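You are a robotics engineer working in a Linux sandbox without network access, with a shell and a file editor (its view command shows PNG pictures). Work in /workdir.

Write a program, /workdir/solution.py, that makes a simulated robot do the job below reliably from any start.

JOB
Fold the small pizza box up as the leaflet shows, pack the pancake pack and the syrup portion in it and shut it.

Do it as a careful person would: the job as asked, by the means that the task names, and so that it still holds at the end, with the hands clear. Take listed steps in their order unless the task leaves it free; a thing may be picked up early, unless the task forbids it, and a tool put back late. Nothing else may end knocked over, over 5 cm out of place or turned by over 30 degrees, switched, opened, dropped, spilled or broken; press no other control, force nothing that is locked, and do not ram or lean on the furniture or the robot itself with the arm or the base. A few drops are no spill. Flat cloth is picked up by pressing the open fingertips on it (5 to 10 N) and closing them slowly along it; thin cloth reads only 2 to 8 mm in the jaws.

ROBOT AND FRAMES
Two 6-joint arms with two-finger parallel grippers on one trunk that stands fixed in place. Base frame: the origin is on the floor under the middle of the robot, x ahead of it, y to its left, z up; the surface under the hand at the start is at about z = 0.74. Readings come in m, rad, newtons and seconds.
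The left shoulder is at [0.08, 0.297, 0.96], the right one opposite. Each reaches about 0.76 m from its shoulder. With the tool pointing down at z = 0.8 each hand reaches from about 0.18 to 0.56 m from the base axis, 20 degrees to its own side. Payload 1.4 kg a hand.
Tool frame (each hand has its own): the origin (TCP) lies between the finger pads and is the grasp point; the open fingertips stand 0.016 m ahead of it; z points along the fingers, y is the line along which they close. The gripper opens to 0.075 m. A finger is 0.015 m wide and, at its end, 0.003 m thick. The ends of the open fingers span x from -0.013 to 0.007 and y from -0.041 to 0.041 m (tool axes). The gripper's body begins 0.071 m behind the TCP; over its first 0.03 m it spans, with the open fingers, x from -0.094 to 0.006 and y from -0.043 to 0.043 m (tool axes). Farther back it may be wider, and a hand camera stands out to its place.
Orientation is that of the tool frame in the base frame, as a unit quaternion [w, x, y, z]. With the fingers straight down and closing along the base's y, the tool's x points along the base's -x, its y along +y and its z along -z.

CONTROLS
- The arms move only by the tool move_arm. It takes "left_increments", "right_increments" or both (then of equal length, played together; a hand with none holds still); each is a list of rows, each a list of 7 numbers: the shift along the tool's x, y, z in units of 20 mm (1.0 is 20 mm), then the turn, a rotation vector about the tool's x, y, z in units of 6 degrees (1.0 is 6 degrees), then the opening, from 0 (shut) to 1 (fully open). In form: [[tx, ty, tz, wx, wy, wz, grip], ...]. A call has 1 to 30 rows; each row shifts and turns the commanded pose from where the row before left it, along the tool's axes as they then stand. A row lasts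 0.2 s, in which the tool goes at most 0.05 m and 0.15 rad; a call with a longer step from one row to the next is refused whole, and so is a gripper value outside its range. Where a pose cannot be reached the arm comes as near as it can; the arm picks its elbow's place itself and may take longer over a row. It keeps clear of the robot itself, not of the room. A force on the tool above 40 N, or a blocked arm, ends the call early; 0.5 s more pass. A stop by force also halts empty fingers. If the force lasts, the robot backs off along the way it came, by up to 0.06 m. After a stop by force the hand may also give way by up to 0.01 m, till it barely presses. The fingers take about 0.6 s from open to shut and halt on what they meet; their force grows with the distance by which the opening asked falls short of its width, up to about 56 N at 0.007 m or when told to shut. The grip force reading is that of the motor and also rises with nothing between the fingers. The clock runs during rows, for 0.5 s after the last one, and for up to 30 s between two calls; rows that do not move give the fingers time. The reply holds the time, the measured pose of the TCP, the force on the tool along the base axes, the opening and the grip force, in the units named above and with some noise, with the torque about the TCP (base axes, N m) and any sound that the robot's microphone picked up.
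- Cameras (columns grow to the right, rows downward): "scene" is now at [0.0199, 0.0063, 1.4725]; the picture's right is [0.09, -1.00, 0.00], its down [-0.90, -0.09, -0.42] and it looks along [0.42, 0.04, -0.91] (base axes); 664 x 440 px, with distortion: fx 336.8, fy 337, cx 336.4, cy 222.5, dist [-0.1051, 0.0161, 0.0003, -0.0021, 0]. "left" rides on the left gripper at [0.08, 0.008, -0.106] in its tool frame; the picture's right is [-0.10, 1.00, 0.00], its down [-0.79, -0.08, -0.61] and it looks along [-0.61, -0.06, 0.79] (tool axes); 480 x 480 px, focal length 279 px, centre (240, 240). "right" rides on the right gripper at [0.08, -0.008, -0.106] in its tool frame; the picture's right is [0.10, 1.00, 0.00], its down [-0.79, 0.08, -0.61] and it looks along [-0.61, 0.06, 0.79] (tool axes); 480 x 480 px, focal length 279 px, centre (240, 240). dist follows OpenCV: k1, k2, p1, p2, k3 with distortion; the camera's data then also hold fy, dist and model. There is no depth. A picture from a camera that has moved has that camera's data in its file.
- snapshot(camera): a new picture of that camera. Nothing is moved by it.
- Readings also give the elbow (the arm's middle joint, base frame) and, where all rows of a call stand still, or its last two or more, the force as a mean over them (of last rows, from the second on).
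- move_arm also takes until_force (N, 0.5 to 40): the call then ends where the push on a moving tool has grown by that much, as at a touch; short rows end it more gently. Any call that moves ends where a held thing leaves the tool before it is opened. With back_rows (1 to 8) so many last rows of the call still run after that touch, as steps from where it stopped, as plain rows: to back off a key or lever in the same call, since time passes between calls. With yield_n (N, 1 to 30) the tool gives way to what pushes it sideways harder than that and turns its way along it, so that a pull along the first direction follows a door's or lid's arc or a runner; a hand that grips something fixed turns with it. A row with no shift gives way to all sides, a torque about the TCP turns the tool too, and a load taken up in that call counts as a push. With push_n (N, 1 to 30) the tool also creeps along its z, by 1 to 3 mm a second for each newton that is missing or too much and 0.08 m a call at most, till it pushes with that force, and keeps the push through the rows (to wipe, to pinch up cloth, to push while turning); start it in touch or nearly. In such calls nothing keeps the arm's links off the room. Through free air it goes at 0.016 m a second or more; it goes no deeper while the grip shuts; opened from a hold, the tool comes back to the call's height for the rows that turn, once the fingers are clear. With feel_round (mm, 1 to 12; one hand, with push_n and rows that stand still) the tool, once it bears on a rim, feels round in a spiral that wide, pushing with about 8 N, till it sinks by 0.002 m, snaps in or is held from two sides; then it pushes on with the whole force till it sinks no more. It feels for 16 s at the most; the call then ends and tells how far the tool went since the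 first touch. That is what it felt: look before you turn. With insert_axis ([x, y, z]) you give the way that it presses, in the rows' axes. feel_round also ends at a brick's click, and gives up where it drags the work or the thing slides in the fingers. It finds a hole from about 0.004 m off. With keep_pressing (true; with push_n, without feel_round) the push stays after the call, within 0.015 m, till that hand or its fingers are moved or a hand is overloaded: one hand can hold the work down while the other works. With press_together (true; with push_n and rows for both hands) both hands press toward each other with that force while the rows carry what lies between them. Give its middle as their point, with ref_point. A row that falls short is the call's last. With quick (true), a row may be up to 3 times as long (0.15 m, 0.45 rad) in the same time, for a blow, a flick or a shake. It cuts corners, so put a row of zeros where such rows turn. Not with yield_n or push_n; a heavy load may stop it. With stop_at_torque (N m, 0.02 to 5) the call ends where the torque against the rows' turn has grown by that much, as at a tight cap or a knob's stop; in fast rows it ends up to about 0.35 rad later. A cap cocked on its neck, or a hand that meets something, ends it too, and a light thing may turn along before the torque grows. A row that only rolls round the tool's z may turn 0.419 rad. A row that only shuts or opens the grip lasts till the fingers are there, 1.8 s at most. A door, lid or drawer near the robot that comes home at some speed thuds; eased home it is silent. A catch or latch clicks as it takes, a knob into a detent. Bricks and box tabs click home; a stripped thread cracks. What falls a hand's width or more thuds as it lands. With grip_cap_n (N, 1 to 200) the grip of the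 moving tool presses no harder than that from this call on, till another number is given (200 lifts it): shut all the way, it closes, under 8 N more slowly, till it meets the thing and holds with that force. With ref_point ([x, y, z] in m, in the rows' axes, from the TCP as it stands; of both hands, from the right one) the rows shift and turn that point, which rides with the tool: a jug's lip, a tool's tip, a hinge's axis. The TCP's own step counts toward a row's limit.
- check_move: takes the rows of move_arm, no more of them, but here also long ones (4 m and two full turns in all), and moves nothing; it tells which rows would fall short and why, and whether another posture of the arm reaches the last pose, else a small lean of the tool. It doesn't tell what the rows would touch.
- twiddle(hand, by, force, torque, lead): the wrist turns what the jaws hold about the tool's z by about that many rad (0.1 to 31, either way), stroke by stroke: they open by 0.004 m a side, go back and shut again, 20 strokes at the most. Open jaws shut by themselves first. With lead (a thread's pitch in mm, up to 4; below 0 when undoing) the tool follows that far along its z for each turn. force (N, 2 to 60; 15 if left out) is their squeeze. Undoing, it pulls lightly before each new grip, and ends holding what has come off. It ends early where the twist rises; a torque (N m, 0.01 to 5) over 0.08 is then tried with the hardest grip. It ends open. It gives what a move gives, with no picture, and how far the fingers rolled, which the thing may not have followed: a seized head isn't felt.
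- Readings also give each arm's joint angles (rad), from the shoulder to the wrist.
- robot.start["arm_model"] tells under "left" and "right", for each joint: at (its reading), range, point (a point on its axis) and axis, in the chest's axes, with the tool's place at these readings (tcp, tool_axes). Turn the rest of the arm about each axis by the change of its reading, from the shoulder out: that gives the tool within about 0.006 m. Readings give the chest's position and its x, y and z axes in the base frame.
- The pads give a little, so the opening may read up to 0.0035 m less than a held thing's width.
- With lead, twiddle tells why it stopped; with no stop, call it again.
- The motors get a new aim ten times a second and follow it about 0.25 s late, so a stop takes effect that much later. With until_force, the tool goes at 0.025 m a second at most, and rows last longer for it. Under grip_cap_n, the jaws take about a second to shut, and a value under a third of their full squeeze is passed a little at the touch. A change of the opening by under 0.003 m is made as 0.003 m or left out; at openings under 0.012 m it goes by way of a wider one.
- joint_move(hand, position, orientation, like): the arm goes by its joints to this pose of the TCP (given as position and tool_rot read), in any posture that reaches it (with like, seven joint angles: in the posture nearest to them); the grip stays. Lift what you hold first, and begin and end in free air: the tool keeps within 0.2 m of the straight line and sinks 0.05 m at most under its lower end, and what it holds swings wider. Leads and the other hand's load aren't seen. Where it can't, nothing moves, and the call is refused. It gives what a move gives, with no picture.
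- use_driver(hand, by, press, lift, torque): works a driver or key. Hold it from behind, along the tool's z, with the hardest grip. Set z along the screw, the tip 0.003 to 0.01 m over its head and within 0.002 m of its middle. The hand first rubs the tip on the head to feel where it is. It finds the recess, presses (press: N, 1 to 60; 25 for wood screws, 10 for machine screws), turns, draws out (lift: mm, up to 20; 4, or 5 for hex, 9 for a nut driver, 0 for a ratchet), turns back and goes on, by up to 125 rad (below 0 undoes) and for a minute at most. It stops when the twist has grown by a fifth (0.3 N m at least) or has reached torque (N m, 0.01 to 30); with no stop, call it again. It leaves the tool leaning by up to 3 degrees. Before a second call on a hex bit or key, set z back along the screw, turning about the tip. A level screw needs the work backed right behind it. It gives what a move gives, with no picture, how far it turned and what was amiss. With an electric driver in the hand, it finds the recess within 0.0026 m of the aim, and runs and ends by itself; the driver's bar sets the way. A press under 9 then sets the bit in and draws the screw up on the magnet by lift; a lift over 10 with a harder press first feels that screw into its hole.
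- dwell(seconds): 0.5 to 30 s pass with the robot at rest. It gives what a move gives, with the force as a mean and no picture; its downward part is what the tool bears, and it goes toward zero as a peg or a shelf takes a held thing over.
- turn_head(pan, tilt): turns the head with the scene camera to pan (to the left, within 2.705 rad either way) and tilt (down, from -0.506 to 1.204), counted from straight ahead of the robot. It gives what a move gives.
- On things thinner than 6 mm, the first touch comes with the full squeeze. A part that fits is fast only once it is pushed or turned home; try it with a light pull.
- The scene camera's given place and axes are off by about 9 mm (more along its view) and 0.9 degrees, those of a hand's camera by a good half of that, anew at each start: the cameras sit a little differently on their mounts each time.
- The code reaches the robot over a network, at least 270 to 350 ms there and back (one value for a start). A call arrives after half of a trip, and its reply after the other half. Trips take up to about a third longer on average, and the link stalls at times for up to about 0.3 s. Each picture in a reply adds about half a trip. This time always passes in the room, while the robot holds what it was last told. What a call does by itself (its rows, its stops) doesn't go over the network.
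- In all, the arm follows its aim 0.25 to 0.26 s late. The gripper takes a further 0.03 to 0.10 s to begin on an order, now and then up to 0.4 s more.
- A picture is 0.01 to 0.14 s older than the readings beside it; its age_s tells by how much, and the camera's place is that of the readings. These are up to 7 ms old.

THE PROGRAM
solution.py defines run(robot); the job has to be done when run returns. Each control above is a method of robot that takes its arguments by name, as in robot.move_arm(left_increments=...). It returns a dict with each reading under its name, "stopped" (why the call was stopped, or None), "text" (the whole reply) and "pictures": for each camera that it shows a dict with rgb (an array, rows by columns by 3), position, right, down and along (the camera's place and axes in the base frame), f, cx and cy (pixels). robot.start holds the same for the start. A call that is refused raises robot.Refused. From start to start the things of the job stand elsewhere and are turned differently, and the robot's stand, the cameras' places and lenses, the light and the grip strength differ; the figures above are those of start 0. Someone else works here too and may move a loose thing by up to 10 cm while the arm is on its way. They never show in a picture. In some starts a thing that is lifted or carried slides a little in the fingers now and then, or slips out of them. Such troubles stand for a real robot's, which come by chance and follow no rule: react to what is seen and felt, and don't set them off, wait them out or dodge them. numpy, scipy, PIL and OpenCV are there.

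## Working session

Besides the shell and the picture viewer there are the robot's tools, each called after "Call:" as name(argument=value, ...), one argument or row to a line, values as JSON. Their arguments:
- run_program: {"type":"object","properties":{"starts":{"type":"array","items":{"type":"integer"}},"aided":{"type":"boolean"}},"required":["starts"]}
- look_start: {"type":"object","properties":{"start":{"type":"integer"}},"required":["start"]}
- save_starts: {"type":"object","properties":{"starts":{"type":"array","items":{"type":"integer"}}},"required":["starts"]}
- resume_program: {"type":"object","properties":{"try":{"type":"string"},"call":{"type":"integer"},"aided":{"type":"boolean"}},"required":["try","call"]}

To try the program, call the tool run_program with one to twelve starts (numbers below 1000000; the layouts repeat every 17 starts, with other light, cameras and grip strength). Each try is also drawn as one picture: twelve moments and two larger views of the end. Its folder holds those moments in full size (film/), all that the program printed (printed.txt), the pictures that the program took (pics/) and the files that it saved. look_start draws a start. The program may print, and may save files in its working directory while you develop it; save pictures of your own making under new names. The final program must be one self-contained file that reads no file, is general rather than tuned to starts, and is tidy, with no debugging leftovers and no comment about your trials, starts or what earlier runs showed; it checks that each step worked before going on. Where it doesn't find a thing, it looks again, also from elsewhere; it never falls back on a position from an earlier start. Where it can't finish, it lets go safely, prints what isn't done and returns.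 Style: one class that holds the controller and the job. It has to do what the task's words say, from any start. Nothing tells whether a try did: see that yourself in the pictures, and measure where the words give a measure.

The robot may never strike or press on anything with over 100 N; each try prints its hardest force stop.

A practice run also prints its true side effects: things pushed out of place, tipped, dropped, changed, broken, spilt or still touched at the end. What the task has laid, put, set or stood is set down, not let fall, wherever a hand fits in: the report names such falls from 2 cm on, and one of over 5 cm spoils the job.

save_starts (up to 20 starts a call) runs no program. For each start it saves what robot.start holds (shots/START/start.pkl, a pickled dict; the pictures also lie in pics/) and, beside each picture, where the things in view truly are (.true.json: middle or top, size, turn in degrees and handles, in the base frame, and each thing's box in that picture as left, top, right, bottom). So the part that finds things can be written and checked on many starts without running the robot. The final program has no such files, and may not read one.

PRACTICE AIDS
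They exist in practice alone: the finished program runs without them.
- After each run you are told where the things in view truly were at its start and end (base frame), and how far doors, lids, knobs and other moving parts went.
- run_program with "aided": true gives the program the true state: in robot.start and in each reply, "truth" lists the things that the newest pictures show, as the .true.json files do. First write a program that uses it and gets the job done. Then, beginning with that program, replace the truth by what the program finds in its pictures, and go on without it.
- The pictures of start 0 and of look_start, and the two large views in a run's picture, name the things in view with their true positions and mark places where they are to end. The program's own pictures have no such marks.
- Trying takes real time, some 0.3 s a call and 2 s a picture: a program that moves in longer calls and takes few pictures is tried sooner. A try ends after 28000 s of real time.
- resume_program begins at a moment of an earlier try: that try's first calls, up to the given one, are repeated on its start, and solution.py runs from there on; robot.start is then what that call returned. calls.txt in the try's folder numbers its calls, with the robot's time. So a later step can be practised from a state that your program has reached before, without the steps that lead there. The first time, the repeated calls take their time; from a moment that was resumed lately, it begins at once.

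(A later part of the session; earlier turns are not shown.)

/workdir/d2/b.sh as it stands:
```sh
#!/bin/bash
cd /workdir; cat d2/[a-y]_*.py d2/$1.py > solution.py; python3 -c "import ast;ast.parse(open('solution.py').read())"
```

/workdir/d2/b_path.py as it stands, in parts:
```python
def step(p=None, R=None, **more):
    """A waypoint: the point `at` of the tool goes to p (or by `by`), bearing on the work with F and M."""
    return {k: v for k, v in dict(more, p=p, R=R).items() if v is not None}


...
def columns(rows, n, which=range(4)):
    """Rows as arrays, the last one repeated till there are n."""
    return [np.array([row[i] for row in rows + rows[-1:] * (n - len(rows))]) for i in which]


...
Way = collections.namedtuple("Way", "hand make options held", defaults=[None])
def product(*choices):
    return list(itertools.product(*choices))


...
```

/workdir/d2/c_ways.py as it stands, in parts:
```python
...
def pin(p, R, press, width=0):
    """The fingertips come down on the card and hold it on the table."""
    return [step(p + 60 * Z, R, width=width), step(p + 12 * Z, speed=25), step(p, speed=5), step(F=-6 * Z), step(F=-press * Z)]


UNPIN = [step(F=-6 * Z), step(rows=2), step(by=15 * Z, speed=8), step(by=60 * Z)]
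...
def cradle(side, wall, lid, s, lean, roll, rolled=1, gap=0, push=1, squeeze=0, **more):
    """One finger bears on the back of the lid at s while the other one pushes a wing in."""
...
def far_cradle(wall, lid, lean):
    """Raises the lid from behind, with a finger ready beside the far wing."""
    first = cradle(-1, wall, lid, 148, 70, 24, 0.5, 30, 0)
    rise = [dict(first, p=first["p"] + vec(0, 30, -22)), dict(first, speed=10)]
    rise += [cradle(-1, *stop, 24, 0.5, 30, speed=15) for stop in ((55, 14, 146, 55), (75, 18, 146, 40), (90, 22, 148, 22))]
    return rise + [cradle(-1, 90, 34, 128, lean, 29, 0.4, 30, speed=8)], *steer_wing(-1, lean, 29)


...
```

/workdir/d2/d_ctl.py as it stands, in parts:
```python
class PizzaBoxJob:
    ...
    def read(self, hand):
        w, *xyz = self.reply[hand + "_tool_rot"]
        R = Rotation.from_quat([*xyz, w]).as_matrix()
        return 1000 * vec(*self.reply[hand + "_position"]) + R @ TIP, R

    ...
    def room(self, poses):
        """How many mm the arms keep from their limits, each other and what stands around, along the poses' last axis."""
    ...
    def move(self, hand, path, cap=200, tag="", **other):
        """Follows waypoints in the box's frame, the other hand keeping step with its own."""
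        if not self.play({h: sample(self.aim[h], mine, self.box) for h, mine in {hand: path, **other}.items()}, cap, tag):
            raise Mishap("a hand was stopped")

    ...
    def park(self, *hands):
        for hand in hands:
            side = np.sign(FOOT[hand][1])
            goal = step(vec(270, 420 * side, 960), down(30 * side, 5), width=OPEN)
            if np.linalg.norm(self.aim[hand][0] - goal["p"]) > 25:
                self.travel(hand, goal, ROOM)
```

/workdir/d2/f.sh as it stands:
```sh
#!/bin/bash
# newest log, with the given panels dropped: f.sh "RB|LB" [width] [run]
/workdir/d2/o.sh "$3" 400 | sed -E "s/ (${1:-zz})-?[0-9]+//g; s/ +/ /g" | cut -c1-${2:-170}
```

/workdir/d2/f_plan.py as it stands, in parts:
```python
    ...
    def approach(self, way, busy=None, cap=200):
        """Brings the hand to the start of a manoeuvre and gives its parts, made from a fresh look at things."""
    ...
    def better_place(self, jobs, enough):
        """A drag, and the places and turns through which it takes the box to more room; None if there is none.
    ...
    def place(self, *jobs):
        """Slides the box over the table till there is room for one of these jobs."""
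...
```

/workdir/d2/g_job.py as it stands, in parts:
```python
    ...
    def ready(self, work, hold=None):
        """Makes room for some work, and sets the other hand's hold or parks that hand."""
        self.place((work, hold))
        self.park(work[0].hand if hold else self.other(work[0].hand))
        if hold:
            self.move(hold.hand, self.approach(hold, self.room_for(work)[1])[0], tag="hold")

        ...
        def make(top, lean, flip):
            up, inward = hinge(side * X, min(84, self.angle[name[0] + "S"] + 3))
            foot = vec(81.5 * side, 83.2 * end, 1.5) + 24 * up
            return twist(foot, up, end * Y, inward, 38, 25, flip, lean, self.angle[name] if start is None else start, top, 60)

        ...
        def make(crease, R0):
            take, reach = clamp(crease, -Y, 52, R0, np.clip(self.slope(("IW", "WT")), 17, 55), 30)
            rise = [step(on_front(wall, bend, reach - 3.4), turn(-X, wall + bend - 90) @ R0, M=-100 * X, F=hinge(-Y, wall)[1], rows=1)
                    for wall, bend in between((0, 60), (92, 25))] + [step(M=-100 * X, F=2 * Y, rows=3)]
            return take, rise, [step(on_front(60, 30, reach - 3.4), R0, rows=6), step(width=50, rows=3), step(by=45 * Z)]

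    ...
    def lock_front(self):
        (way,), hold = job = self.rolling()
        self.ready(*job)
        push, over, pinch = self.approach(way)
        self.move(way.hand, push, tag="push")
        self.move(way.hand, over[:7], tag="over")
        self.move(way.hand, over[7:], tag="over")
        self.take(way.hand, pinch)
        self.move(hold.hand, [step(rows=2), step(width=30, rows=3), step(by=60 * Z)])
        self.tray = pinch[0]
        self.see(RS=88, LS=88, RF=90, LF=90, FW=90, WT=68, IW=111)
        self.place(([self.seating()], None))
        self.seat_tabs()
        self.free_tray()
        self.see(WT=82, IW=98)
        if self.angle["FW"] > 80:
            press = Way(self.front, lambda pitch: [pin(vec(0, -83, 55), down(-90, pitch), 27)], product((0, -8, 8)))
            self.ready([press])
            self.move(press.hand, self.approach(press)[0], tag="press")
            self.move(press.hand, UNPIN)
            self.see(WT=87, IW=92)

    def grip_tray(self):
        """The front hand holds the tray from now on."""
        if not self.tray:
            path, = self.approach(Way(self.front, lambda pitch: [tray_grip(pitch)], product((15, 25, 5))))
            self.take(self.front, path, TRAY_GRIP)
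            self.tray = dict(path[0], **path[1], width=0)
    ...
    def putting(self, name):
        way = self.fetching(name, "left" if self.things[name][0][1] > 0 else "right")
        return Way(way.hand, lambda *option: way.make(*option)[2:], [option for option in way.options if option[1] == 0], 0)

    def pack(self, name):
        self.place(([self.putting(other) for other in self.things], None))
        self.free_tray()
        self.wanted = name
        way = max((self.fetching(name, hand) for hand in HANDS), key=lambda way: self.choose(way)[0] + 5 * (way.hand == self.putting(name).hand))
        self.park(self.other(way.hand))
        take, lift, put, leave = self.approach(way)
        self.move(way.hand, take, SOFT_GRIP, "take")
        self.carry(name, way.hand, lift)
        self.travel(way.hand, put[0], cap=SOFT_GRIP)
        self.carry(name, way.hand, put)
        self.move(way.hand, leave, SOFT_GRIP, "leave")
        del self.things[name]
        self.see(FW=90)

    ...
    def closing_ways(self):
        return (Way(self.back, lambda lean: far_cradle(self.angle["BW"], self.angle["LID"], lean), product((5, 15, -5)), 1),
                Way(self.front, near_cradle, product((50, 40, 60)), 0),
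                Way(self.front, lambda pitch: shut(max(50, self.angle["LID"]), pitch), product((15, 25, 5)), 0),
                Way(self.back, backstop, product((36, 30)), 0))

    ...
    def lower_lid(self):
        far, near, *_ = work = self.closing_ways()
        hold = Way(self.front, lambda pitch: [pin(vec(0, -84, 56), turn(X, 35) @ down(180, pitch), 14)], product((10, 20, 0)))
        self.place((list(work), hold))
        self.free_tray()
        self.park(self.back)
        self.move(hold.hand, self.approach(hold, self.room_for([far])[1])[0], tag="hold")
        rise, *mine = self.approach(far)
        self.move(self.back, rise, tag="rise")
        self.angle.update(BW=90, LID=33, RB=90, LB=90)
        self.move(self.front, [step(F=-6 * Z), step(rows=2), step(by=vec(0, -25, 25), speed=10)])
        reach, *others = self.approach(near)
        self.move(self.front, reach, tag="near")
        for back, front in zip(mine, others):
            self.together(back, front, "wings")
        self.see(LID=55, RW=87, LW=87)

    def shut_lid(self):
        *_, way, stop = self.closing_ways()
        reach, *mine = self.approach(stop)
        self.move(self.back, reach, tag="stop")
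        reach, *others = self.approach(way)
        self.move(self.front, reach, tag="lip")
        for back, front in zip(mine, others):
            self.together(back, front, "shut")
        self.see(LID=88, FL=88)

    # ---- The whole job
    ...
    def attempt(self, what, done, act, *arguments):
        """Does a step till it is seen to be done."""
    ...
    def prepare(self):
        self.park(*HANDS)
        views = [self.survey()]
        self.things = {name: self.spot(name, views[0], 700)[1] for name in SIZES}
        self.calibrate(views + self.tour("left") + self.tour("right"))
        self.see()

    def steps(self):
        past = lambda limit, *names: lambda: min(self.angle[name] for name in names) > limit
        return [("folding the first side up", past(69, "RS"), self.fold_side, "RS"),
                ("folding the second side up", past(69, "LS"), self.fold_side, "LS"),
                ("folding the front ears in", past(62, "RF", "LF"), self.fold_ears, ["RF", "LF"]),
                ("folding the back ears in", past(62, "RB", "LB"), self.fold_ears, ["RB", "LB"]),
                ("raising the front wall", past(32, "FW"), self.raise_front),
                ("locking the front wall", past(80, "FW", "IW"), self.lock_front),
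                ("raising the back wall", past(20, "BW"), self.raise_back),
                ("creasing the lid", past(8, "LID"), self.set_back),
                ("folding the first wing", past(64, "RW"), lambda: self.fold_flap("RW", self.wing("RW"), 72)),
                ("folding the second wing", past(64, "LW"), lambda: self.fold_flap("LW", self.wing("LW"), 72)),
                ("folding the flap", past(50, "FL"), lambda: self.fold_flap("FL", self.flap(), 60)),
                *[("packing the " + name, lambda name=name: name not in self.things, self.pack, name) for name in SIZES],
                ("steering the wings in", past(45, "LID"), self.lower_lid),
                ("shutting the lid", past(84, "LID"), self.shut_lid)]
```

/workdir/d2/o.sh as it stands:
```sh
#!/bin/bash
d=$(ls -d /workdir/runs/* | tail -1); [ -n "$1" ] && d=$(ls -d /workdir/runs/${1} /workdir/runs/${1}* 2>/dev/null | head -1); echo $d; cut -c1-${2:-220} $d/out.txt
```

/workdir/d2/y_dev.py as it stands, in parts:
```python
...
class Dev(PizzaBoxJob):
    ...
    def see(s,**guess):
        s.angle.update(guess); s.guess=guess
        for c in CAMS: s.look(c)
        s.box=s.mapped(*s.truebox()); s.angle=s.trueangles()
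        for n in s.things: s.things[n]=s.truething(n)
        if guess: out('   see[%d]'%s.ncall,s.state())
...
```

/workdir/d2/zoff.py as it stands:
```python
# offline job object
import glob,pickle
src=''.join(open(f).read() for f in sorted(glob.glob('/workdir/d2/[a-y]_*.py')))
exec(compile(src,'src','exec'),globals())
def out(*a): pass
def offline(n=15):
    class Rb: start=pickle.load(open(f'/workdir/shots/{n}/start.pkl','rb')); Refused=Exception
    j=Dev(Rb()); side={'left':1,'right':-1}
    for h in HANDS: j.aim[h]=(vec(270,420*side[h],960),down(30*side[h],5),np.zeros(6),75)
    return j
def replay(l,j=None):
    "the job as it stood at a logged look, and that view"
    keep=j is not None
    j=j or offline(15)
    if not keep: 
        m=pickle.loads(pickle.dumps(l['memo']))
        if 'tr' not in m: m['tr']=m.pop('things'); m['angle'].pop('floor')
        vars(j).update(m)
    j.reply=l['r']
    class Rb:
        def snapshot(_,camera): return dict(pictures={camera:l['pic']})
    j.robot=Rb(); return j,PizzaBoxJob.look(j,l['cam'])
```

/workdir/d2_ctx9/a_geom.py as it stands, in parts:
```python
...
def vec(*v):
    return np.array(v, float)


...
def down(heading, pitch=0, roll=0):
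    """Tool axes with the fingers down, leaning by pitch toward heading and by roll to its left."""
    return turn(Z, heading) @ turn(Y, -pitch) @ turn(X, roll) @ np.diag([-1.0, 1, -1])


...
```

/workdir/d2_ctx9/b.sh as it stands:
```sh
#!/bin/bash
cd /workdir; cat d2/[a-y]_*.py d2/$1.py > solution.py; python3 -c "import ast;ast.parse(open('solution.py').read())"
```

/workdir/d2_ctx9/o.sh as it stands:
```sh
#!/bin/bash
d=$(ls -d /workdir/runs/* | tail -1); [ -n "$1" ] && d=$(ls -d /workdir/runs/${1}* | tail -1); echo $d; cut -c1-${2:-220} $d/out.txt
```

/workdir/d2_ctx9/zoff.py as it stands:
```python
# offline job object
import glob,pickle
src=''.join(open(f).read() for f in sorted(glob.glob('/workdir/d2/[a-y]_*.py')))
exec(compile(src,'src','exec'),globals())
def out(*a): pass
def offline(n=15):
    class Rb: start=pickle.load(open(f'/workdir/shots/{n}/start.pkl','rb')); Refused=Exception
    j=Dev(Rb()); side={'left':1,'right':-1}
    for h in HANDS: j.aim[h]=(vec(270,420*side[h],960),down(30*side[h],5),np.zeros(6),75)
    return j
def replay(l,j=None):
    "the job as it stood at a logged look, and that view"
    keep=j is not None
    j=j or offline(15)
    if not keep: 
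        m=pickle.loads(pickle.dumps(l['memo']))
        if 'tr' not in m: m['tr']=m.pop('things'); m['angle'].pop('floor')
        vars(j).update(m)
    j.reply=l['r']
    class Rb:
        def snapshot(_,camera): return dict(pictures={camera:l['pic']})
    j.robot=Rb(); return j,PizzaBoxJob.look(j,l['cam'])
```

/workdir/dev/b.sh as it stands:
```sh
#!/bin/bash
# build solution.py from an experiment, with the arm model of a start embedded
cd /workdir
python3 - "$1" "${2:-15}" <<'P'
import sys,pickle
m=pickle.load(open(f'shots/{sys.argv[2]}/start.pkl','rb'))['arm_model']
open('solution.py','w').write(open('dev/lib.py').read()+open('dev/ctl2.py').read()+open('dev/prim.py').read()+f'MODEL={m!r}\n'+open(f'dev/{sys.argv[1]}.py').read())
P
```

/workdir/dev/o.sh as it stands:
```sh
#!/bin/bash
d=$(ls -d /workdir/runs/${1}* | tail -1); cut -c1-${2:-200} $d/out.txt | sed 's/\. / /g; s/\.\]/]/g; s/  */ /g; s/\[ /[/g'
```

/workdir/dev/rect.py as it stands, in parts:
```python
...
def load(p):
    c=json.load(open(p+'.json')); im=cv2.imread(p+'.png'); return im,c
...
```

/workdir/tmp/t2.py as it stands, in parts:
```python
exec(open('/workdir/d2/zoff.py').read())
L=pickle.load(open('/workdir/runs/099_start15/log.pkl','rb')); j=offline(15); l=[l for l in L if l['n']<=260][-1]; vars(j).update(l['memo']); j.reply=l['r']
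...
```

```bash
cd /workdir; d2/f.sh "RF|LF|RS|LS|FW|WT|IW" 200
```

```text
/workdir/runs/106_start15
 # == raising the back wall 281
roll[284] r[-2 309 17] e[-2 -5 0] F[-3 -3 -19] w35/11 | box[382 20] y-180 RB68 LB60 FL70 
 see[286] box[385 23] y180 RB68 LB60 FL34
take[288] r[-2 307 20] e[-2 -5 1] F[0 0 -4] w3/10 | box[375 32] y-178 RB68 LB60 FL52 
tuck[291] l[4 71 2] e[4 -2 -1] F[1 0 -14] w68/0 | box[375 32] y-178 RB141 LB137 FL53 
first[292] r[-1 271 149] e[-1 1 3] F[0 -3 -1] w3/7 | box[375 32] y-178 RB141 LB137 BW32 LID7 FL12 
take[296] l[0 -80 30] e[0 3 0] F[0 1 0] w9/21 | box[374 39] y-178 t2 z0.745 RB83 LB83 BW28 LID6 FL14 
second[297] r[-4 227 192] e[-4 -2 5] F[1 0 0] w3/7 | box[375 44] y-177 RB86 LB86 BW49 LID4 FL4 
 see[299] box[375 44] y-177 RB83 LB82 BW26 FL6
 # == creasing the lid 299
 # route 5 17
shove[302] r[-2 50 121] e[-2 1 4] F[-2 -3 -3] | box[375 43] y-177 RB90 LB90 BW90 LID28 FL-5 
 see[304] box[375 43] y-177 RB84 LB84 BW36 LID9 FL3
 # == folding the first wing 304
 # place 6 -> 20 cost 0 [0 0 1]
slide[306] l[-2 -81 30] e[-1 1 0] F[2 0 -4] w9/21 | box[377 43] y-170 RB84 LB84 BW34 LID8 FL3 
take[310] r[103 215 110] e[0 -1 0] F[-1 0 0] w2/58 | box[377 43] y-170 RB84 LB84 BW34 LID9 FL3 
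fold[312] r[77 204 124] e[-6 5 -4] F[0 -1 1] w2/58 | box[378 44] y-169 RB84 LB84 BW34 LID4 RW77 FL-16 
 see[314] box[378 44] y-169 RB84 LB83 BW32 LID5 RW61 FL-4
 # == folding the second wing 314
 # place -93 -> 20 cost 2 [-1 0 -3]
slide[316] l[7 -80 29] e[5 2 -1] F[0 0 -4] w9/21 | box[353 44] y168 RB83 LB83 BW32 LID6 RW61 FL-4 
take[320] r[-104 223 101] e[-1 0 0] F[-1 0 -1] w2/58 | box[353 44] y168 RB83 LB83 BW30 LID7 RW61 FL-4 
fold[322] r[-81 207 121] e[-1 0 -1] F[-1 -1 -1] w2/58 | box[353 43] y168 RB83 LB82 BW29 LID10 RW61 LW83 FL-4 
 see[324] box[353 43] y168 RB83 LB82 BW29 LID8 RW61 LW69 FL-4
 # == folding the flap 324
take[327] r[-2 280 136] e[-2 0 0] F[-1 -1 0] w2/58 | box[352 43] y168 RB83 LB82 BW28 LID8 RW61 LW69 FL-3 
fold[328] r[-2 269 131] e[-2 0 1] F[1 1 -1] w2/58 | box[352 43] y168 RB83 LB81 BW24 LID8 RW61 LW69 FL64 
 see[330] box[352 43] y168 RB83 LB81 BW24 LID8 RW61 LW69 FL52
 # == packing the pancake pack 330
take[335] l[-24 -356 6] e[1 0 0] F[1 -1 -1] w52/6 | box[352 43] y168 RB83 LB81 BW24 LID8 RW61 LW69 FL52 
carry[336] l[-23 -354 87] e[3 2 -4] F[0 0 2] w52/6 | box[352 43] y168 RB83 LB81 BW24 LID8 RW61 LW69 FL52 
carry[339] l[-25 6 10] e[3 0 1] F[1 0 -4] w52/6 | box[352 43] y168 RB83 LB81 BW24 LID8 RW61 LW69 FL52 
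leave[340] l[-27 6 101] e[1 0 -3] F[0 0 1] w62/0 | box[352 43] y168 RB83 LB81 BW24 LID8 RW61 LW69 FL52 
 see[341] box[352 43] y168 RB83 LB81 BW24 LID8 RW61 LW69 FL52
 # == packing the syrup portion 341
take[345] r[-82 443 6] e[-1 0 0] F[-1 0 -1] w47/7 | box[352 43] y168 RB83 LB81 BW24 LID8 RW61 LW69 FL52 
carry[346] r[-81 442 89] e[0 -1 -2] F[0 0 2] w47/7 | box[352 43] y168 RB83 LB81 BW24 LID8 RW61 LW69 FL52 
carry[349] r[34 5 8] e[-4 -1 -1] F[0 0 -3] w47/7 | box[352 43] y168 RB83 LB81 BW24 LID8 RW61 LW69 FL52 
leave[350] r[35 4 101] e[-3 -2 -3] F[-1 -1 1] w58/0 | box[352 43] y168 RB83 LB81 BW24 LID8 RW61 LW69 FL52 
 see[351] box[352 43] y168 RB83 LB81 BW24 LID8 RW61 LW69 FL52
 # == steering the wings in 351
 # place -98 -> 1 cost 1 [ 0 2 -1]
drag[354] r[80 7 35] e[-3 -3 3] F[1 0 -1] w2/58 | box[354 43] y168 RB83 LB81 BW25 LID7 RW61 LW69 FL52 
slide[355] r[81 8 34] e[-1 -2 2] F[0 -2 -3] w2/58 | box[353 92] y161 RB83 LB81 BW25 LID7 RW61 LW69 FL52 
 see[357] box[354 94] y161 RB83 LB81 BW25 LID7 RW61 LW69 FL52
hold[361] l[3 -87 52] e[3 -3 -4] F[1 1 -14] | box[354 94] y161 RB83 LB81 BW25 LID7 RW61 LW69 FL52 
 # choose 0
 tight {'r table': 0}
 tight {'r table': 1}
rise[364] r[-51 7 164] e[-1 -5 7] F[-1 -1 -2] w75/0 | box[354 94] y161 RB90 LB90 BW90 LID32 RW61 LW69 FL51 
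near[368] l[70 6 151] e[-1 4 1] F[2 -1 -1] w75/0 | box[354 95] y161 RB90 LB90 BW90 LID32 RW61 LW69 FL51 
wings[369] r[-46 0 157] e[-4 -5 6] F[6 0 -2] w68/2 l[58 -3 146] e[2 -8 -5] F[-4 0 2] w47/2 | box[356 103] y160 RB90 LB90 BW90 LID37 RW99 LW90 FL51 
wings[370] r[-44 -37 112] e[-2 -6 7] F[2 -3 -2] w68/2 l[56 -35 104] e[1 -5 -1] F[-4 1 1] w47/2 | box[355 104] y160 RB90 LB90 BW90 LID61 RW102 LW97 FL51 
wings[371] r[-65 -13 150] e[0 -1 -4] F[0 0 1] w75/0 l[86 -16 144] e[1 0 -3] F[0 1 1] w75/0 | box[351 104] y159 RB90 LB90 BW89 LID50 RW85 LW85 FL51 
 see[372] box[351 104] y159 RB90 LB90 BW89 LID50 RW85 LW85 FL51
 # == shutting the lid 372
stop[375] r[-3 95 29] e[-3 0 1] F[0 -3 -1] w75/0 | box[352 105] y159 RB90 LB90 BW89 LID50 RW85 LW85 FL51 
lip[378] l[1 -40 146] e[1 2 3] F[1 0 -1] w75/0 | box[352 105] y159 RB90 LB90 BW89 LID49 RW85 LW85 FL53 
shut[379] r[-3 85 33] e[-3 -8 5] F[1 -4 0] w75/0 l[1 -42 62] e[1 7 4] F[0 3 -4] w60/1 | box[354 111] y159 RB90 LB90 BW90 LID79 RW87 LW87 FL118 
shut[380] r[-3 90 30] e[-3 -3 2] F[0 1 -1] w75/0 l[1 -46 66] e[1 13 5] F[-1 1 -8] w75/0 r[4 -1 0] | box[356 116] y159 RB90 LB90 BW87 LID84 RW88 LW88 FL102 
shut[381] r[-2 133 87] e[-2 0 -1] F[-1 1 1] w75/0 l[2 -57 109] e[2 2 -2] F[-1 0 0] w75/0 | box[356 117] y159 RB90 LB90 BW87 LID84 RW88 LW88 FL92 
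 see[382] box[356 117] y159 RB90 LB90 BW87 LID84 RW88 LW88 FL92
END robot 993 s, real 253 s, cpu 22 s, calls 382
```

View /workdir/runs/106_start15/film.png

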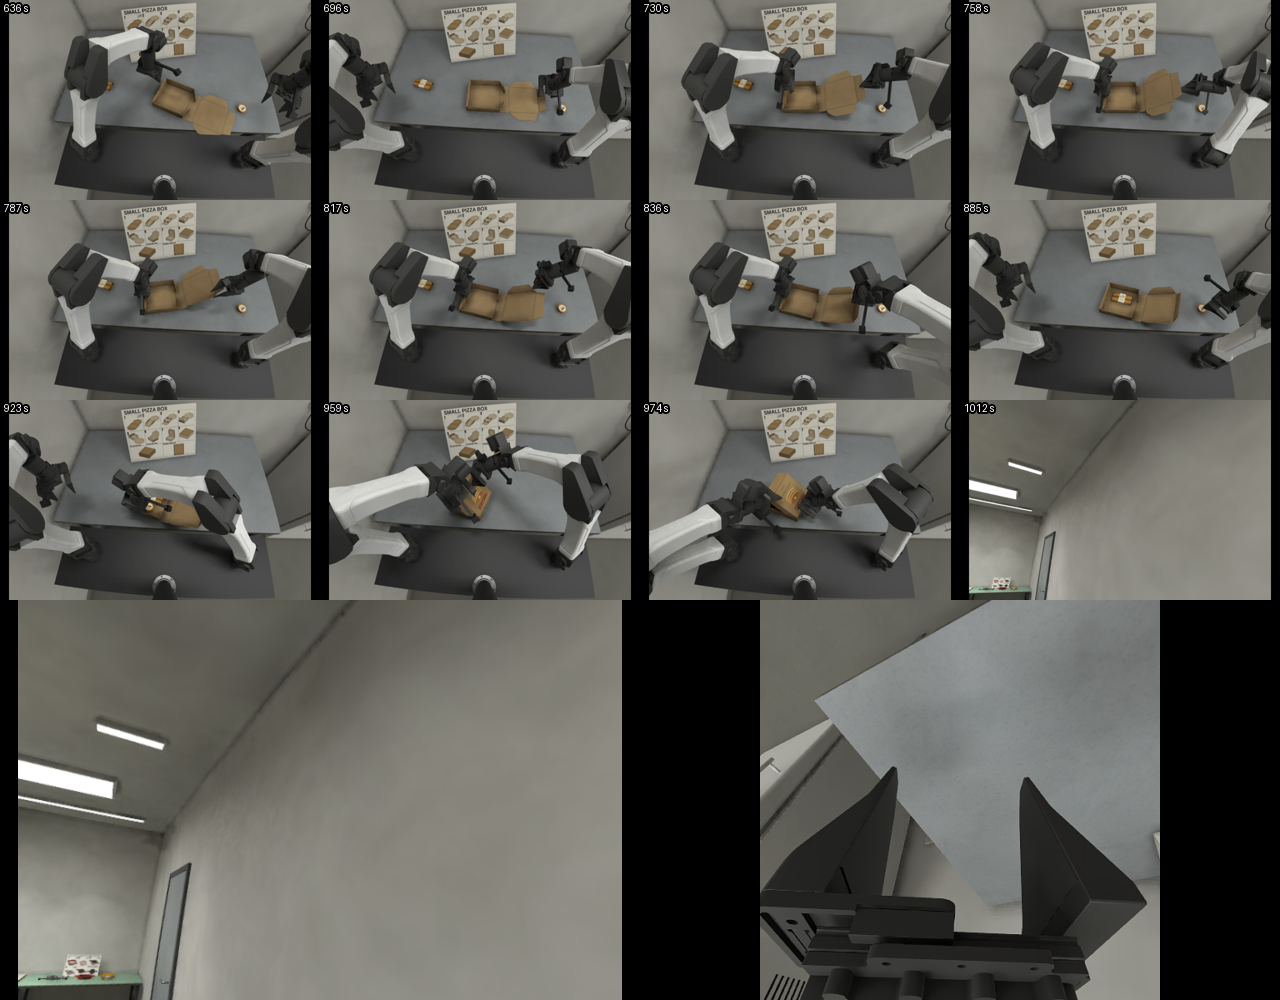

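```bash
cd /workdir; d2/o.sh 106 400 | sed -E 's/^([^ ]* ?[^ ]*) .*(FW[0-9]+ WT[0-9]+ IW[0-9]+).*/\1 \2/' | grep WT | awk '{k=$(NF-1) $NF; if(k!=p) print; p=k}'; for r in 102 103; do d2/f.sh "RF|LF|RS|LS|RB|LB" 200 $r | tail -14; done; grep -l "WT8[7-9]" runs/0[4-6]*/out.txt | head -3
```

```text
roll[284] r[-2 FW90 WT84 IW95
take[296] l[0 FW90 WT82 IW99
second[297] r[-4 FW90 WT81 IW99
  FW90 WT81 IW100
take[335] l[-24 FW90 WT80 IW99
shut[380] r[-3 FW90 WT81 IW98
pinch[248] l[44 -85 28] e[5 -3 6] F[-2 2 -8] w9/58 | box[404 -24] y156 FW90 WT71 IW109 
ease[250] l[38 -84 29] e[-1 -2 7] F[-2 0 -4] w9/12 | box[412 -27] y157 FW90 WT71 IW109 
 # choose -26
 File "solution.py", line 1285, in lock_front
 self.seat_tabs()
 ~~~~~~~~~~~~~~^^
 File "solution.py", line 1263, in seat_tabs
 self.move(self.back, self.approach(self.seating(y))[0], tag="seat")
 ~~~~~~~~~~~~~^^^^^^^^^^^^^^^^^
 File "solution.py", line 1018, in approach
 raise Mishap("there is no room")
<run_path>.Mishap: there is no room

END robot 598 s, real 55 s, cpu 6 s, calls 252
 # place -13 -> 13 cost 2 [ 0 0 -1]
slide[248] l[59 -77 27] e[-1 4 5] F[-1 0 -6] w9/20 | box[372 -32] y157 t1 z0.743 FW90 WT70 IW110 
ease[250] l[52 -85 27] e[-2 3 5] F[-2 0 -4] w9/13 | box[372 -31] y157 t1 z0.743 FW90 WT70 IW110 
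seat[253] r[-49 -67 26] e[6 18 -31] F[-4 -4 -1] r[5 -1 0] | box[376 -30] y158 FW90 WT70 IW110 
 tight {'r reach': 4}
 tight {'r reach': 4}
seat[256] r[-39 -83 53] e[1 5 -4] F[2 1 -9] | box[376 -29] y158 FW90 WT71 IW109 
seat[257] r[-39 -82 52] e[1 6 -5] F[-2 -2 -14] | box[376 -29] y158 t1 z0.742 FW90 WT71 IW109 
seat[258] r[-38 -81 52] e[2 7 -5] F[-1 -2 -17] | box[376 -29] y158 t1 z0.743 FW90 WT73 IW108 
seat[259] r[-39 -81 50] e[1 7 -7] F[-1 -4 -22] | box[376 -29] y158 t1 z0.743 FW90 WT80 IW100 [('heard', 'click, click')] 
 see[262] box[377 -29] y158 FW90 WT79 IW100
press[266] l[6 -83 50] e[6 -1 -6] F[-1 -1 -22] | box[377 -29] y158 FW90 WT83 IW96 
 see[268] box[377 -29] y158 FW90 WT84 IW95
END robot 636 s, real 94 s, cpu 10 s, calls 268
runs/046_start15/out.txt
runs/050_start15/out.txt
runs/057_start15/out.txt
```

```bash
cd /workdir; for r in 046 050 057; do echo "-- $r"; d2/f.sh "RF|LF|RS|LS|RB|LB" 190 $r | grep -B7 -A3 -m1 "WT8[7-9]"; done; sed -n '/^def experiment/,$p' runs/046*/solution.py
```

```text
-- 046
hold[5] r[-82 52 35] e[-1 2 3] F[1 -3 -11] w2/58 | box[394 39] y156 FW40 IW19 
push[9] l[77 -75 56] e[5 6 1] F[0 3 -1] w75/0 | box[394 39] y156 FW90 WT6 IW24 
brace[10] l[66 -71 58] e[5 9 2] F[-1 5 -1] w56/0 | box[394 39] y156 FW90 WT9 IW30 
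over[11] l[72 -56 56] e[10 22 1] F[-1 4 -2] w56/1 r[4 -1 -4] | box[392 38] y157 FW91 WT22 IW39 
over[12] l[73 -52 53] e[12 22 0] F[-1 3 -5] w53/1 r[4 -1 -4] | box[392 38] y157 FW91 WT32 IW40 
over[13] l[73 -51 48] e[12 16 -3] F[-2 3 -7] w50/1 r[2 -2 -3] | box[392 38] y157 FW91 WT49 IW41 
over[14] l[73 -52 44] e[12 6 -4] F[-1 1 -9] w50/1 | box[392 38] y157 FW91 WT57 IW48 
over[15] l[86 -50 28] e[25 7 -16] F[-1 -2 -4] w47/0 r[0 -5 -1] | box[393 38] y157 FW88 WT87 IW49 
over[16] l[72 -61 29] e[10 -1 -12] F[-1 -5 -4] w44/0 | box[396 41] y155 FW88 WT88 IW54 
over[17] l[58 -68 31] e[-3 -6 -7] F[-2 -6 -6] w44/0 | box[399 44] y154 FW88 WT89 IW56 
over[18] l[58 -58 29] e[-3 -4 -5] F[-2 -1 -3] w44/0 | box[399 44] y154 FW88 WT90 IW52 
-- 050
tip[10] l[-1 -91 29] e[-1 -2 -1] F[2 -1 0] w9/34 | box[398 91] y-174 t12 z0.76 WT91 IW89 FW90 
[0.434, -0.224, 0.817] [[0.435, -0.238, 0.819]]
under[13] r[0 300 35] e[0 0 -1] F[1 -2 2] w67/0 | box[398 91] y-174 t12 z0.759 WT91 IW89 FW90 LID-4 
level[14] l[2 -85 29] e[2 -2 -1] F[-2 1 -2] w9/35 | box[397 93] y-174 WT91 IW89 FW90 LID3 
clamp[15] r[8 233 175] e[8 12 -19] F[-1 -2 0] w2/58 r[4 -1 1] | box[397 97] y-174 WT91 IW89 FW90 LID49 FL2 
 tight {'r joints': 7}
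raise[16] r[7 83 214] e[7 17 -21] F[-2 -4 5] w2/58 r[5 -4 0] | box[397 91] y-173 t4 z0.749 WT91 IW89 FW90 LID93 FL-6 
leave[18] r[1 246 227] e[1 -1 -3] F[1 0 2] w40/0 | box[395 94] y-174 t1 z0.742 WT89 IW91 FW90 LID39 FL-6 
 tight {'r joints': 6}
carry[20] l[-68 -50 29] e[0 -3 -1] F[-1 2 0] w9/35 | box[410 83] y146 WT89 IW91 FW90 LID38 FL-6 
 # choose ((-22.99656223723207), (-1, 12, 138))
-- 057
clamp[7] r[0 316 21] e[0 2 -3] F[1 0 -2] w5/10 | box[399 83] y-174 FW89 WT90 IW89 FL49 
lift[8] r[-1 218 200] e[-1 2 -3] F[2 -1 1] w2/58 | box[399 82] y-175 FW89 WT90 IW89 BW47 LID12 FL-3 
lift[9] r[-1 177 223] e[-1 4 -3] F[-1 -1 1] w2/58 | box[399 82] y-175 FW89 WT90 IW89 BW59 LID12 FL-8 
lift[10] r[-2 160 227] e[-2 17 -8] F[-1 -4 1] w2/58 r[3 0 -1] | box[399 82] y-175 FW89 WT90 IW89 BW52 LID25 FL-5 
lower[12] r[-4 270 156] e[-4 -5 5] F[3 0 -1] w2/58 | box[399 81] y-175 FW89 WT90 IW89 BW32 LID10 FL8 
off[13] l[-1 41 109] e[-1 1 -1] F[2 -2 1] w52/0 | box[397 88] y-175 t3 z0.746 FW89 WT90 IW89 BW26 LID10 FL11 
grip[15] l[1 -81 30] e[1 2 0] F[-1 -1 0] w9/24 | box[396 85] y-175 t2 z0.744 FW90 WT90 IW91 BW27 LID11 FL10 
raise[16] r[-2 180 224] e[-2 1 0] F[0 -1 1] w2/58 | box[396 85] y-175 t1 z0.743 FW90 WT89 IW91 BW53 LID17 FL-6 
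 tight {'r reach': -42, 'r joints': -33}
UNFINISHED there is no room for the next move
def experiment(j):
    j.cal15(); j.unsure={'left','right'}; j.see()
    j.perform({'right':j.gripping(-1,50,25,j.angle['LS'],90)},tag='hold'); j.see(False)
    push,brace,over,rounding,pinch=j.roll_front(1,-90,j.angle['FW'],j.angle['IW']+j.angle['WT'],88)
    j.perform({'left':push},tag='push')
    j.move(tag='brace',left=brace)
    for s in over: j.move(tag='over',left=[s])
    j.snap('right')
    for s in rounding: j.move(tag='round',left=[s])
    for s in pinch: j.move(tag='pinch',cap=25,left=[s])
    j.snap('right')
    j.move(tag='open',right=[step(rows=2),step(width=30,rows=3),step(by=60*Z)])
    j.move(tag='off',left=[step(width=40,rows=4)])
    j.move(tag='off',left=[step(by=70*Z)])
    j.snap('left','right'); j.see(); out(j.state())
```

```bash
cd /workdir; d2/f.sh "RF|LF|RS|LS|RB|LB" 190 046 | tail -12;  for r in 047 048 049; do echo "-- $r"; d2/f.sh "RF|LF|RS|LS|RB|LB" 190 $r | head -14; sed -n '/^def experiment/,$p' runs/$r*/solution.py | head -12; done
```

```text
over[17] l[58 -68 31] e[-3 -6 -7] F[-2 -6 -6] w44/0 | box[399 44] y154 FW88 WT89 IW56 
over[18] l[58 -58 29] e[-3 -4 -5] F[-2 -1 -3] w44/0 | box[399 44] y154 FW88 WT90 IW52 
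round[20] l[76 -59 26] e[3 -5 -3] F[2 -2 -2] w68/0 | box[399 44] y154 FW88 WT90 IW52 
round[21] l[43 -103 30] e[2 -7 -1] F[-2 -2 -2] w69/1 | box[399 44] y154 FW88 WT90 IW50 
pinch[22] l[42 -86 31] e[1 -9 0] F[-4 -1 -3] w45/0 | box[399 44] y154 FW87 WT87 IW48 
pinch[23] l[42 -84 30] e[3 -4 8] F[-1 2 -7] w18/22 | box[399 43] y154 FW90 WT94 IW64 
pinch[24] l[42 -86 29] e[3 -3 10] F[0 1 -9] w18/21 | box[399 43] y154 FW90 WT94 IW64 
pinch[25] l[42 -86 29] e[3 -3 10] F[0 1 -10] w18/21 | box[399 43] y154 FW90 WT94 IW64 
open[27] r[-81 52 90] e[0 1 -2] F[0 -1 1] w30/0 | box[399 43] y154 FW90 WT94 IW65 
off[28] l[39 -82 25] e[0 1 6] F[-1 0 -2] w40/0 | box[401 46] y154 FW88 WT84 IW53 
off[29] l[39 -83 86] e[0 0 -3] F[1 1 1] w40/0 | box[400 40] y156 FW60 WT58 IW37 
box[400 40] y156 FW51 WT55 IW36
-- 047
/workdir/runs/047_start15
hard[2] l[49 -82 32] e[10 1 3] F[-1 -1 -2] w9/58 | box[399 42] y155 t1 z0.743 WT73 IW107 FW90 
91, 0.0, 1.515, 0.571, 1.311, -0.625]
right_elbow: [0.2399, -0.197, 1.1459]
left joints allow a turn about the tool's z of: [2.094, -2.094]
chest position: [-0.0004, -0.0001, 0.9601]
chest axes: [[1.0, 0.0, 0.0002], [0.0, 1.0, 0.0], [-0.0002, 0.0, 1.0]]
head pan, tilt: [0.131, 1.122]
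stops so far: 2
low[3] l[41 -74 17] e[2 2 2] F[-2 0 -2] w26/1 | box[399 42] y155 WT75 IW83 FW88 
hard[4] l[42 -80 18] e[3 3 2] F[-1 -1 0] w8/58 | box[398 41] y156 WT69 IW111 FW90 
89, 0.0, 1.515, 0.571, 1.312, -0.635]
right_elbow: [0.2399, -0.197, 1.1459]
left joints allow a turn about the tool's z of: [2.094, -2.094]
def experiment(j):
    j.cal15(); j.see(); 
    import pickle
    l=[l for l in pickle.load(open('/workdir/runs/046_start15/log.pkl','rb')) if l.get('tag')=='pinch'][-1]
    j.command,j.aim=l['cmd'],l['aim']
    j.move(tag='hard',left=[step(vec(39,-83,29),width=0,rows=6)]); out(j.reply['text'][-300:])
    j.move(tag='low',left=[step(vec(39,-76,29),width=26,rows=3),step(vec(39,-76,15),F=-2*Z,rows=4)])
    j.move(tag='hard',left=[step(vec(39,-83,16),width=0,rows=6)]); out(j.reply['text'][-300:])
    j.move(tag='open',right=[step(rows=2),step(width=30,rows=3),step(by=60*Z)])
    j.move(tag='off',left=[step(width=40,rows=4)])
    j.move(tag='off',left=[step(by=70*Z)])
    j.snap('left','right'); j.see(); out(j.state())
-- 048
/workdir/runs/048_start15
soft[2] l[41 -81 22] e[2 2 -10] F[2 0 4] w13/7 | box[398 41] y156 t2 z0.744 IW103 FW89 WT71 
soft[3] l[41 -81 22] e[2 2 -10] F[1 0 1] w13/7 | box[398 41] y156 t2 z0.744 IW103 FW89 WT71 
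wipe[4] l[40 -80 13] e[1 3 -7] F[-2 0 -13] w13/9 | box[398 41] y156 IW104 FW90 WT71 
wipe[5] l[41 -82 1] e[2 1 -14] F[0 2 -21] w10/21 | box[398 41] y156 IW109 FW90 WT69 
ease[6] l[42 -82 6] e[3 1 -9] F[1 -1 0] w9/13 | box[398 41] y156 t1 z0.742 IW108 FW90 WT72 
open[7] r[-78 55 90] e[0 0 -3] F[-2 -2 0] w30/0 | box[398 41] y157 t1 z0.743 IW108 FW90 WT73 
off[8] l[41 -82 10] e[2 1 -5] F[1 -1 0] w40/0 | box[399 42] y157 IW106 FW90 WT73 
off[9] l[41 -83 82] e[2 0 -3] F[-1 -1 0] w40/0 | box[399 42] y157 IW106 FW90 WT73 
box[399 42] y157 IW106 FW90 WT73
def experiment(j):
    j.cal15(); j.see(); 
    import pickle
    l=[l for l in pickle.load(open('/workdir/runs/047_start15/log.pkl','rb')) if l.get('tag')=='hard'][-1]
    j.command,j.aim=l['cmd'],l['aim']
    j.move(tag='soft',cap=8,left=[step(width=14,rows=4),step(vec(39,-83,32),rows=3)])
    j.move(tag='soft',cap=8,left=[step(width=0,rows=7)])
    j.move(tag='wipe',cap=8,left=[step(vec(39,-83,20),F=-16*Z,rows=7)])
    j.move(tag='wipe',cap=14,left=[step(vec(39,-83,15),F=-28*Z,rows=7)])
    j.move(tag='ease',cap=14,left=[step(vec(39,-83,15),rows=7)])
    j.move(tag='open',right=[step(rows=2),step(width=30,rows=3),step(by=60*Z)])
    j.move(tag='off',left=[step(width=40,rows=4)])
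-- 049
/workdir/runs/049_start15
 tight {'arms': 7}
 tight {'arms': 0}
top[6] l[2 -83 53] e[2 -2 -3] F[0 1 -9] | box[399 42] y157 WT81 IW98 FW90 [('heard', 'click, click')]
top[7] l[3 -82 53] e[3 -1 -3] F[0 -1 -14] | box[399 42] y157 WT81 IW98 FW90 
top[8] l[3 -82 51] e[3 -1 -5] F[0 0 -18] | box[399 42] y157 WT85 IW94 FW90 
top[9] l[6 -81 49] e[6 0 -7] F[0 0 -24] | box[399 42] y157 WT90 IW89 FW90 
top[10] l[8 -81 44] e[8 0 -12] F[1 0 -29] | box[399 42] y157 WT91 IW88 FW90 
 tight {'arms': 0}
box[399 42] y157 WT91 IW88 FW89
def experiment(j):
    j.cal15(); j.unsure={'left','right'}; j.see(); j.snap('left')
    j.perform({'left':j.pin('left',vec(0,-81,56),down(-90,0),10)},tag='top')
    for f in (16,22,28,34): j.move(tag='top',left=[step(F=-f*Z,rows=3),step(F=-f*Z,rows=2)])
    j.unpin('left'); j.see(); out(j.state())
    j.travel(left=step(vec(20,-10,60),down(-90,-10),width=75)); j.snap('left')
    j.travel(left=step(vec(20,-60,70),down(-150,10),width=75)); j.snap('left')
```

```bash
cd /workdir; python3 - <<'E'
def sub(f,a,b,c=1):
    s=open(f).read(); assert a in s,(f,a); open(f,'w').write(s.replace(a,b,c))
sub('d2/c_ways.py','first = cradle(-1, wall, lid, 148, 70, 24, 0.5, 30, 0)','first = cradle(-1, wall, lid, 148, np.clip(112 - wall - lid, 60, 88), 24, 0.5, 30, 0)')
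sub('d2/g_job.py','''        if self.angle["FW"] > 80:
            press = Way(self.front, lambda pitch: [pin(vec(0, -83, 55), down(-90, pitch), 27)], product((0, -8, 8)))
            self.ready([press])
            self.move(press.hand, self.approach(press)[0], tag="press")
            self.move(press.hand, UNPIN)
            self.see(WT=87, IW=92)
''','''        if self.angle["FW"] > 80:
            self.ready([self.pressing(-83, 55, 30)])
            self.press(-83, 55, 30)
            self.see(WT=89, IW=91)

    def pressing(self, y, z, force):
        return Way(self.front, lambda pitch: [pin(vec(0, y, z), down(-90, pitch), force) + [step(F=-force * Z, rows=2)]], product((0, -8, 8)))

    def press(self, *where):
        self.move(self.front, self.approach(self.pressing(*where))[0], tag="press")
        self.move(self.front, UNPIN)
''')
sub('d2/g_job.py','''        self.see(LID=88, FL=88)
''','''        self.see(LID=85, FL=90)

    def press_lid(self):
        """The fingertips press on the lid's edge till they meet the top of the front wall beside it."""
        self.park(self.back)
        self.press(-76, 56, 14)
        self.park(self.front)
        self.see(LID=89)
''')
sub('d2/g_job.py','''("shutting the lid", past(84, "LID"), self.shut_lid)]''','''("steering the flap in", past(78, "LID"), self.shut_lid),
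                ("pressing the lid shut", past(87, "LID"), self.press_lid)]''')
sub('d2/g_job.py','past(64, "RW")','past(55, "RW")');sub('d2/g_job.py','past(64, "LW")','past(55, "LW")');sub('d2/g_job.py','past(50, "FL")','past(45, "FL")')
sub('d2/g_job.py','''        self.place(([self.putting(other) for other in self.things], None))
''','''        self.place(([self.putting(other) for other in self.things] + list(self.closing_ways()), None))
''')
sub('d2/g_job.py','''        self.wanted = name
''','''        self.wanted = name
        self.park(self.back)
''')
sub('d2/g_job.py','''        self.park(self.back)
        way = max''','''        way = max''')
E
cat > d2/e1.py <<'E'
def experiment(j):
    j.prepare()
    for s in j.steps(): j.attempt(*s)
E
cat > tmp/t3.py <<'E'
exec(open('/workdir/d2/zoff.py').read())
L=pickle.load(open(glob.glob('/workdir/runs/106*/log.pkl')[0],'rb'))
for n in (330,357):
  l=[l for l in L if l['n']<=n][-1]
  j=offline(15); vars(j).update(l['memo']); j.reply=l['r']
  for way in j.closing_ways()+(j.pressing(-83,55,30),j.pressing(-76,56,14)):
    for o in way.options:
        rows=j.rows(way.hand,sum(way.make(*o),[]))
        print(o,{k[1]:int(v) for k,v in j.room({way.hand:columns(rows,0)}).items() if v<20},end=' ')
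    print()
  t=time.time(); print(j.better_place([([j.putting(other) for other in j.things] + list(j.closing_ways()), None)],12)[1:] if n==330 else '',time.time()-t)
E
python3 tmp/t3.py
```

```text
(5,) {'joints': -23} (15,) {'reach': -11, 'joints': -23} (-5,) {'joints': -23} 
(50,) {} (40,) {'joints': 8, 'force': 16} (60,) {} 
(15,) {} (25,) {} (5,) {} 
(36,) {} (30,) {} 
(0,) {} (-8,) {} (8,) {} 
(0,) {} (-8,) {} (8,) {} 
(array([[359.,  41., 740.],
       [359.,  66., 740.]]), array([ 0, -8])) 4.58114218711853
(5,) {} (15,) {} (-5,) {} 
(50,) {} (40,) {'plate': 19} (60,) {} 
(15,) {} (25,) {} (5,) {} 
(36,) {} (30,) {} 
(0,) {} (-8,) {} (8,) {} 
(0,) {} (-8,) {} (8,) {} 
 3.814697265625e-06
```

```bash
cd /workdir; d2/b.sh e1; cat d2/o.sh d2/r.sh
```

```text
#!/bin/bash
d=$(ls -d /workdir/runs/* | tail -1); [ -n "$1" ] && d=$(ls -d /workdir/runs/${1} /workdir/runs/${1}* 2>/dev/null | head -1); echo $d; cut -c1-${2:-220} $d/out.txt
#!/bin/bash
# all starts of the newest (or given) run, filtered: r.sh [run] [width] [grep -v pattern]
n=${1:-$(ls /workdir/runs | tail -1 | cut -c1-3)}
for d in /workdir/runs/${n}_*; do /workdir/d2/q.sh $(basename $d) ${2:-170} | grep -Ev "${3:-^zzz}"; done
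```

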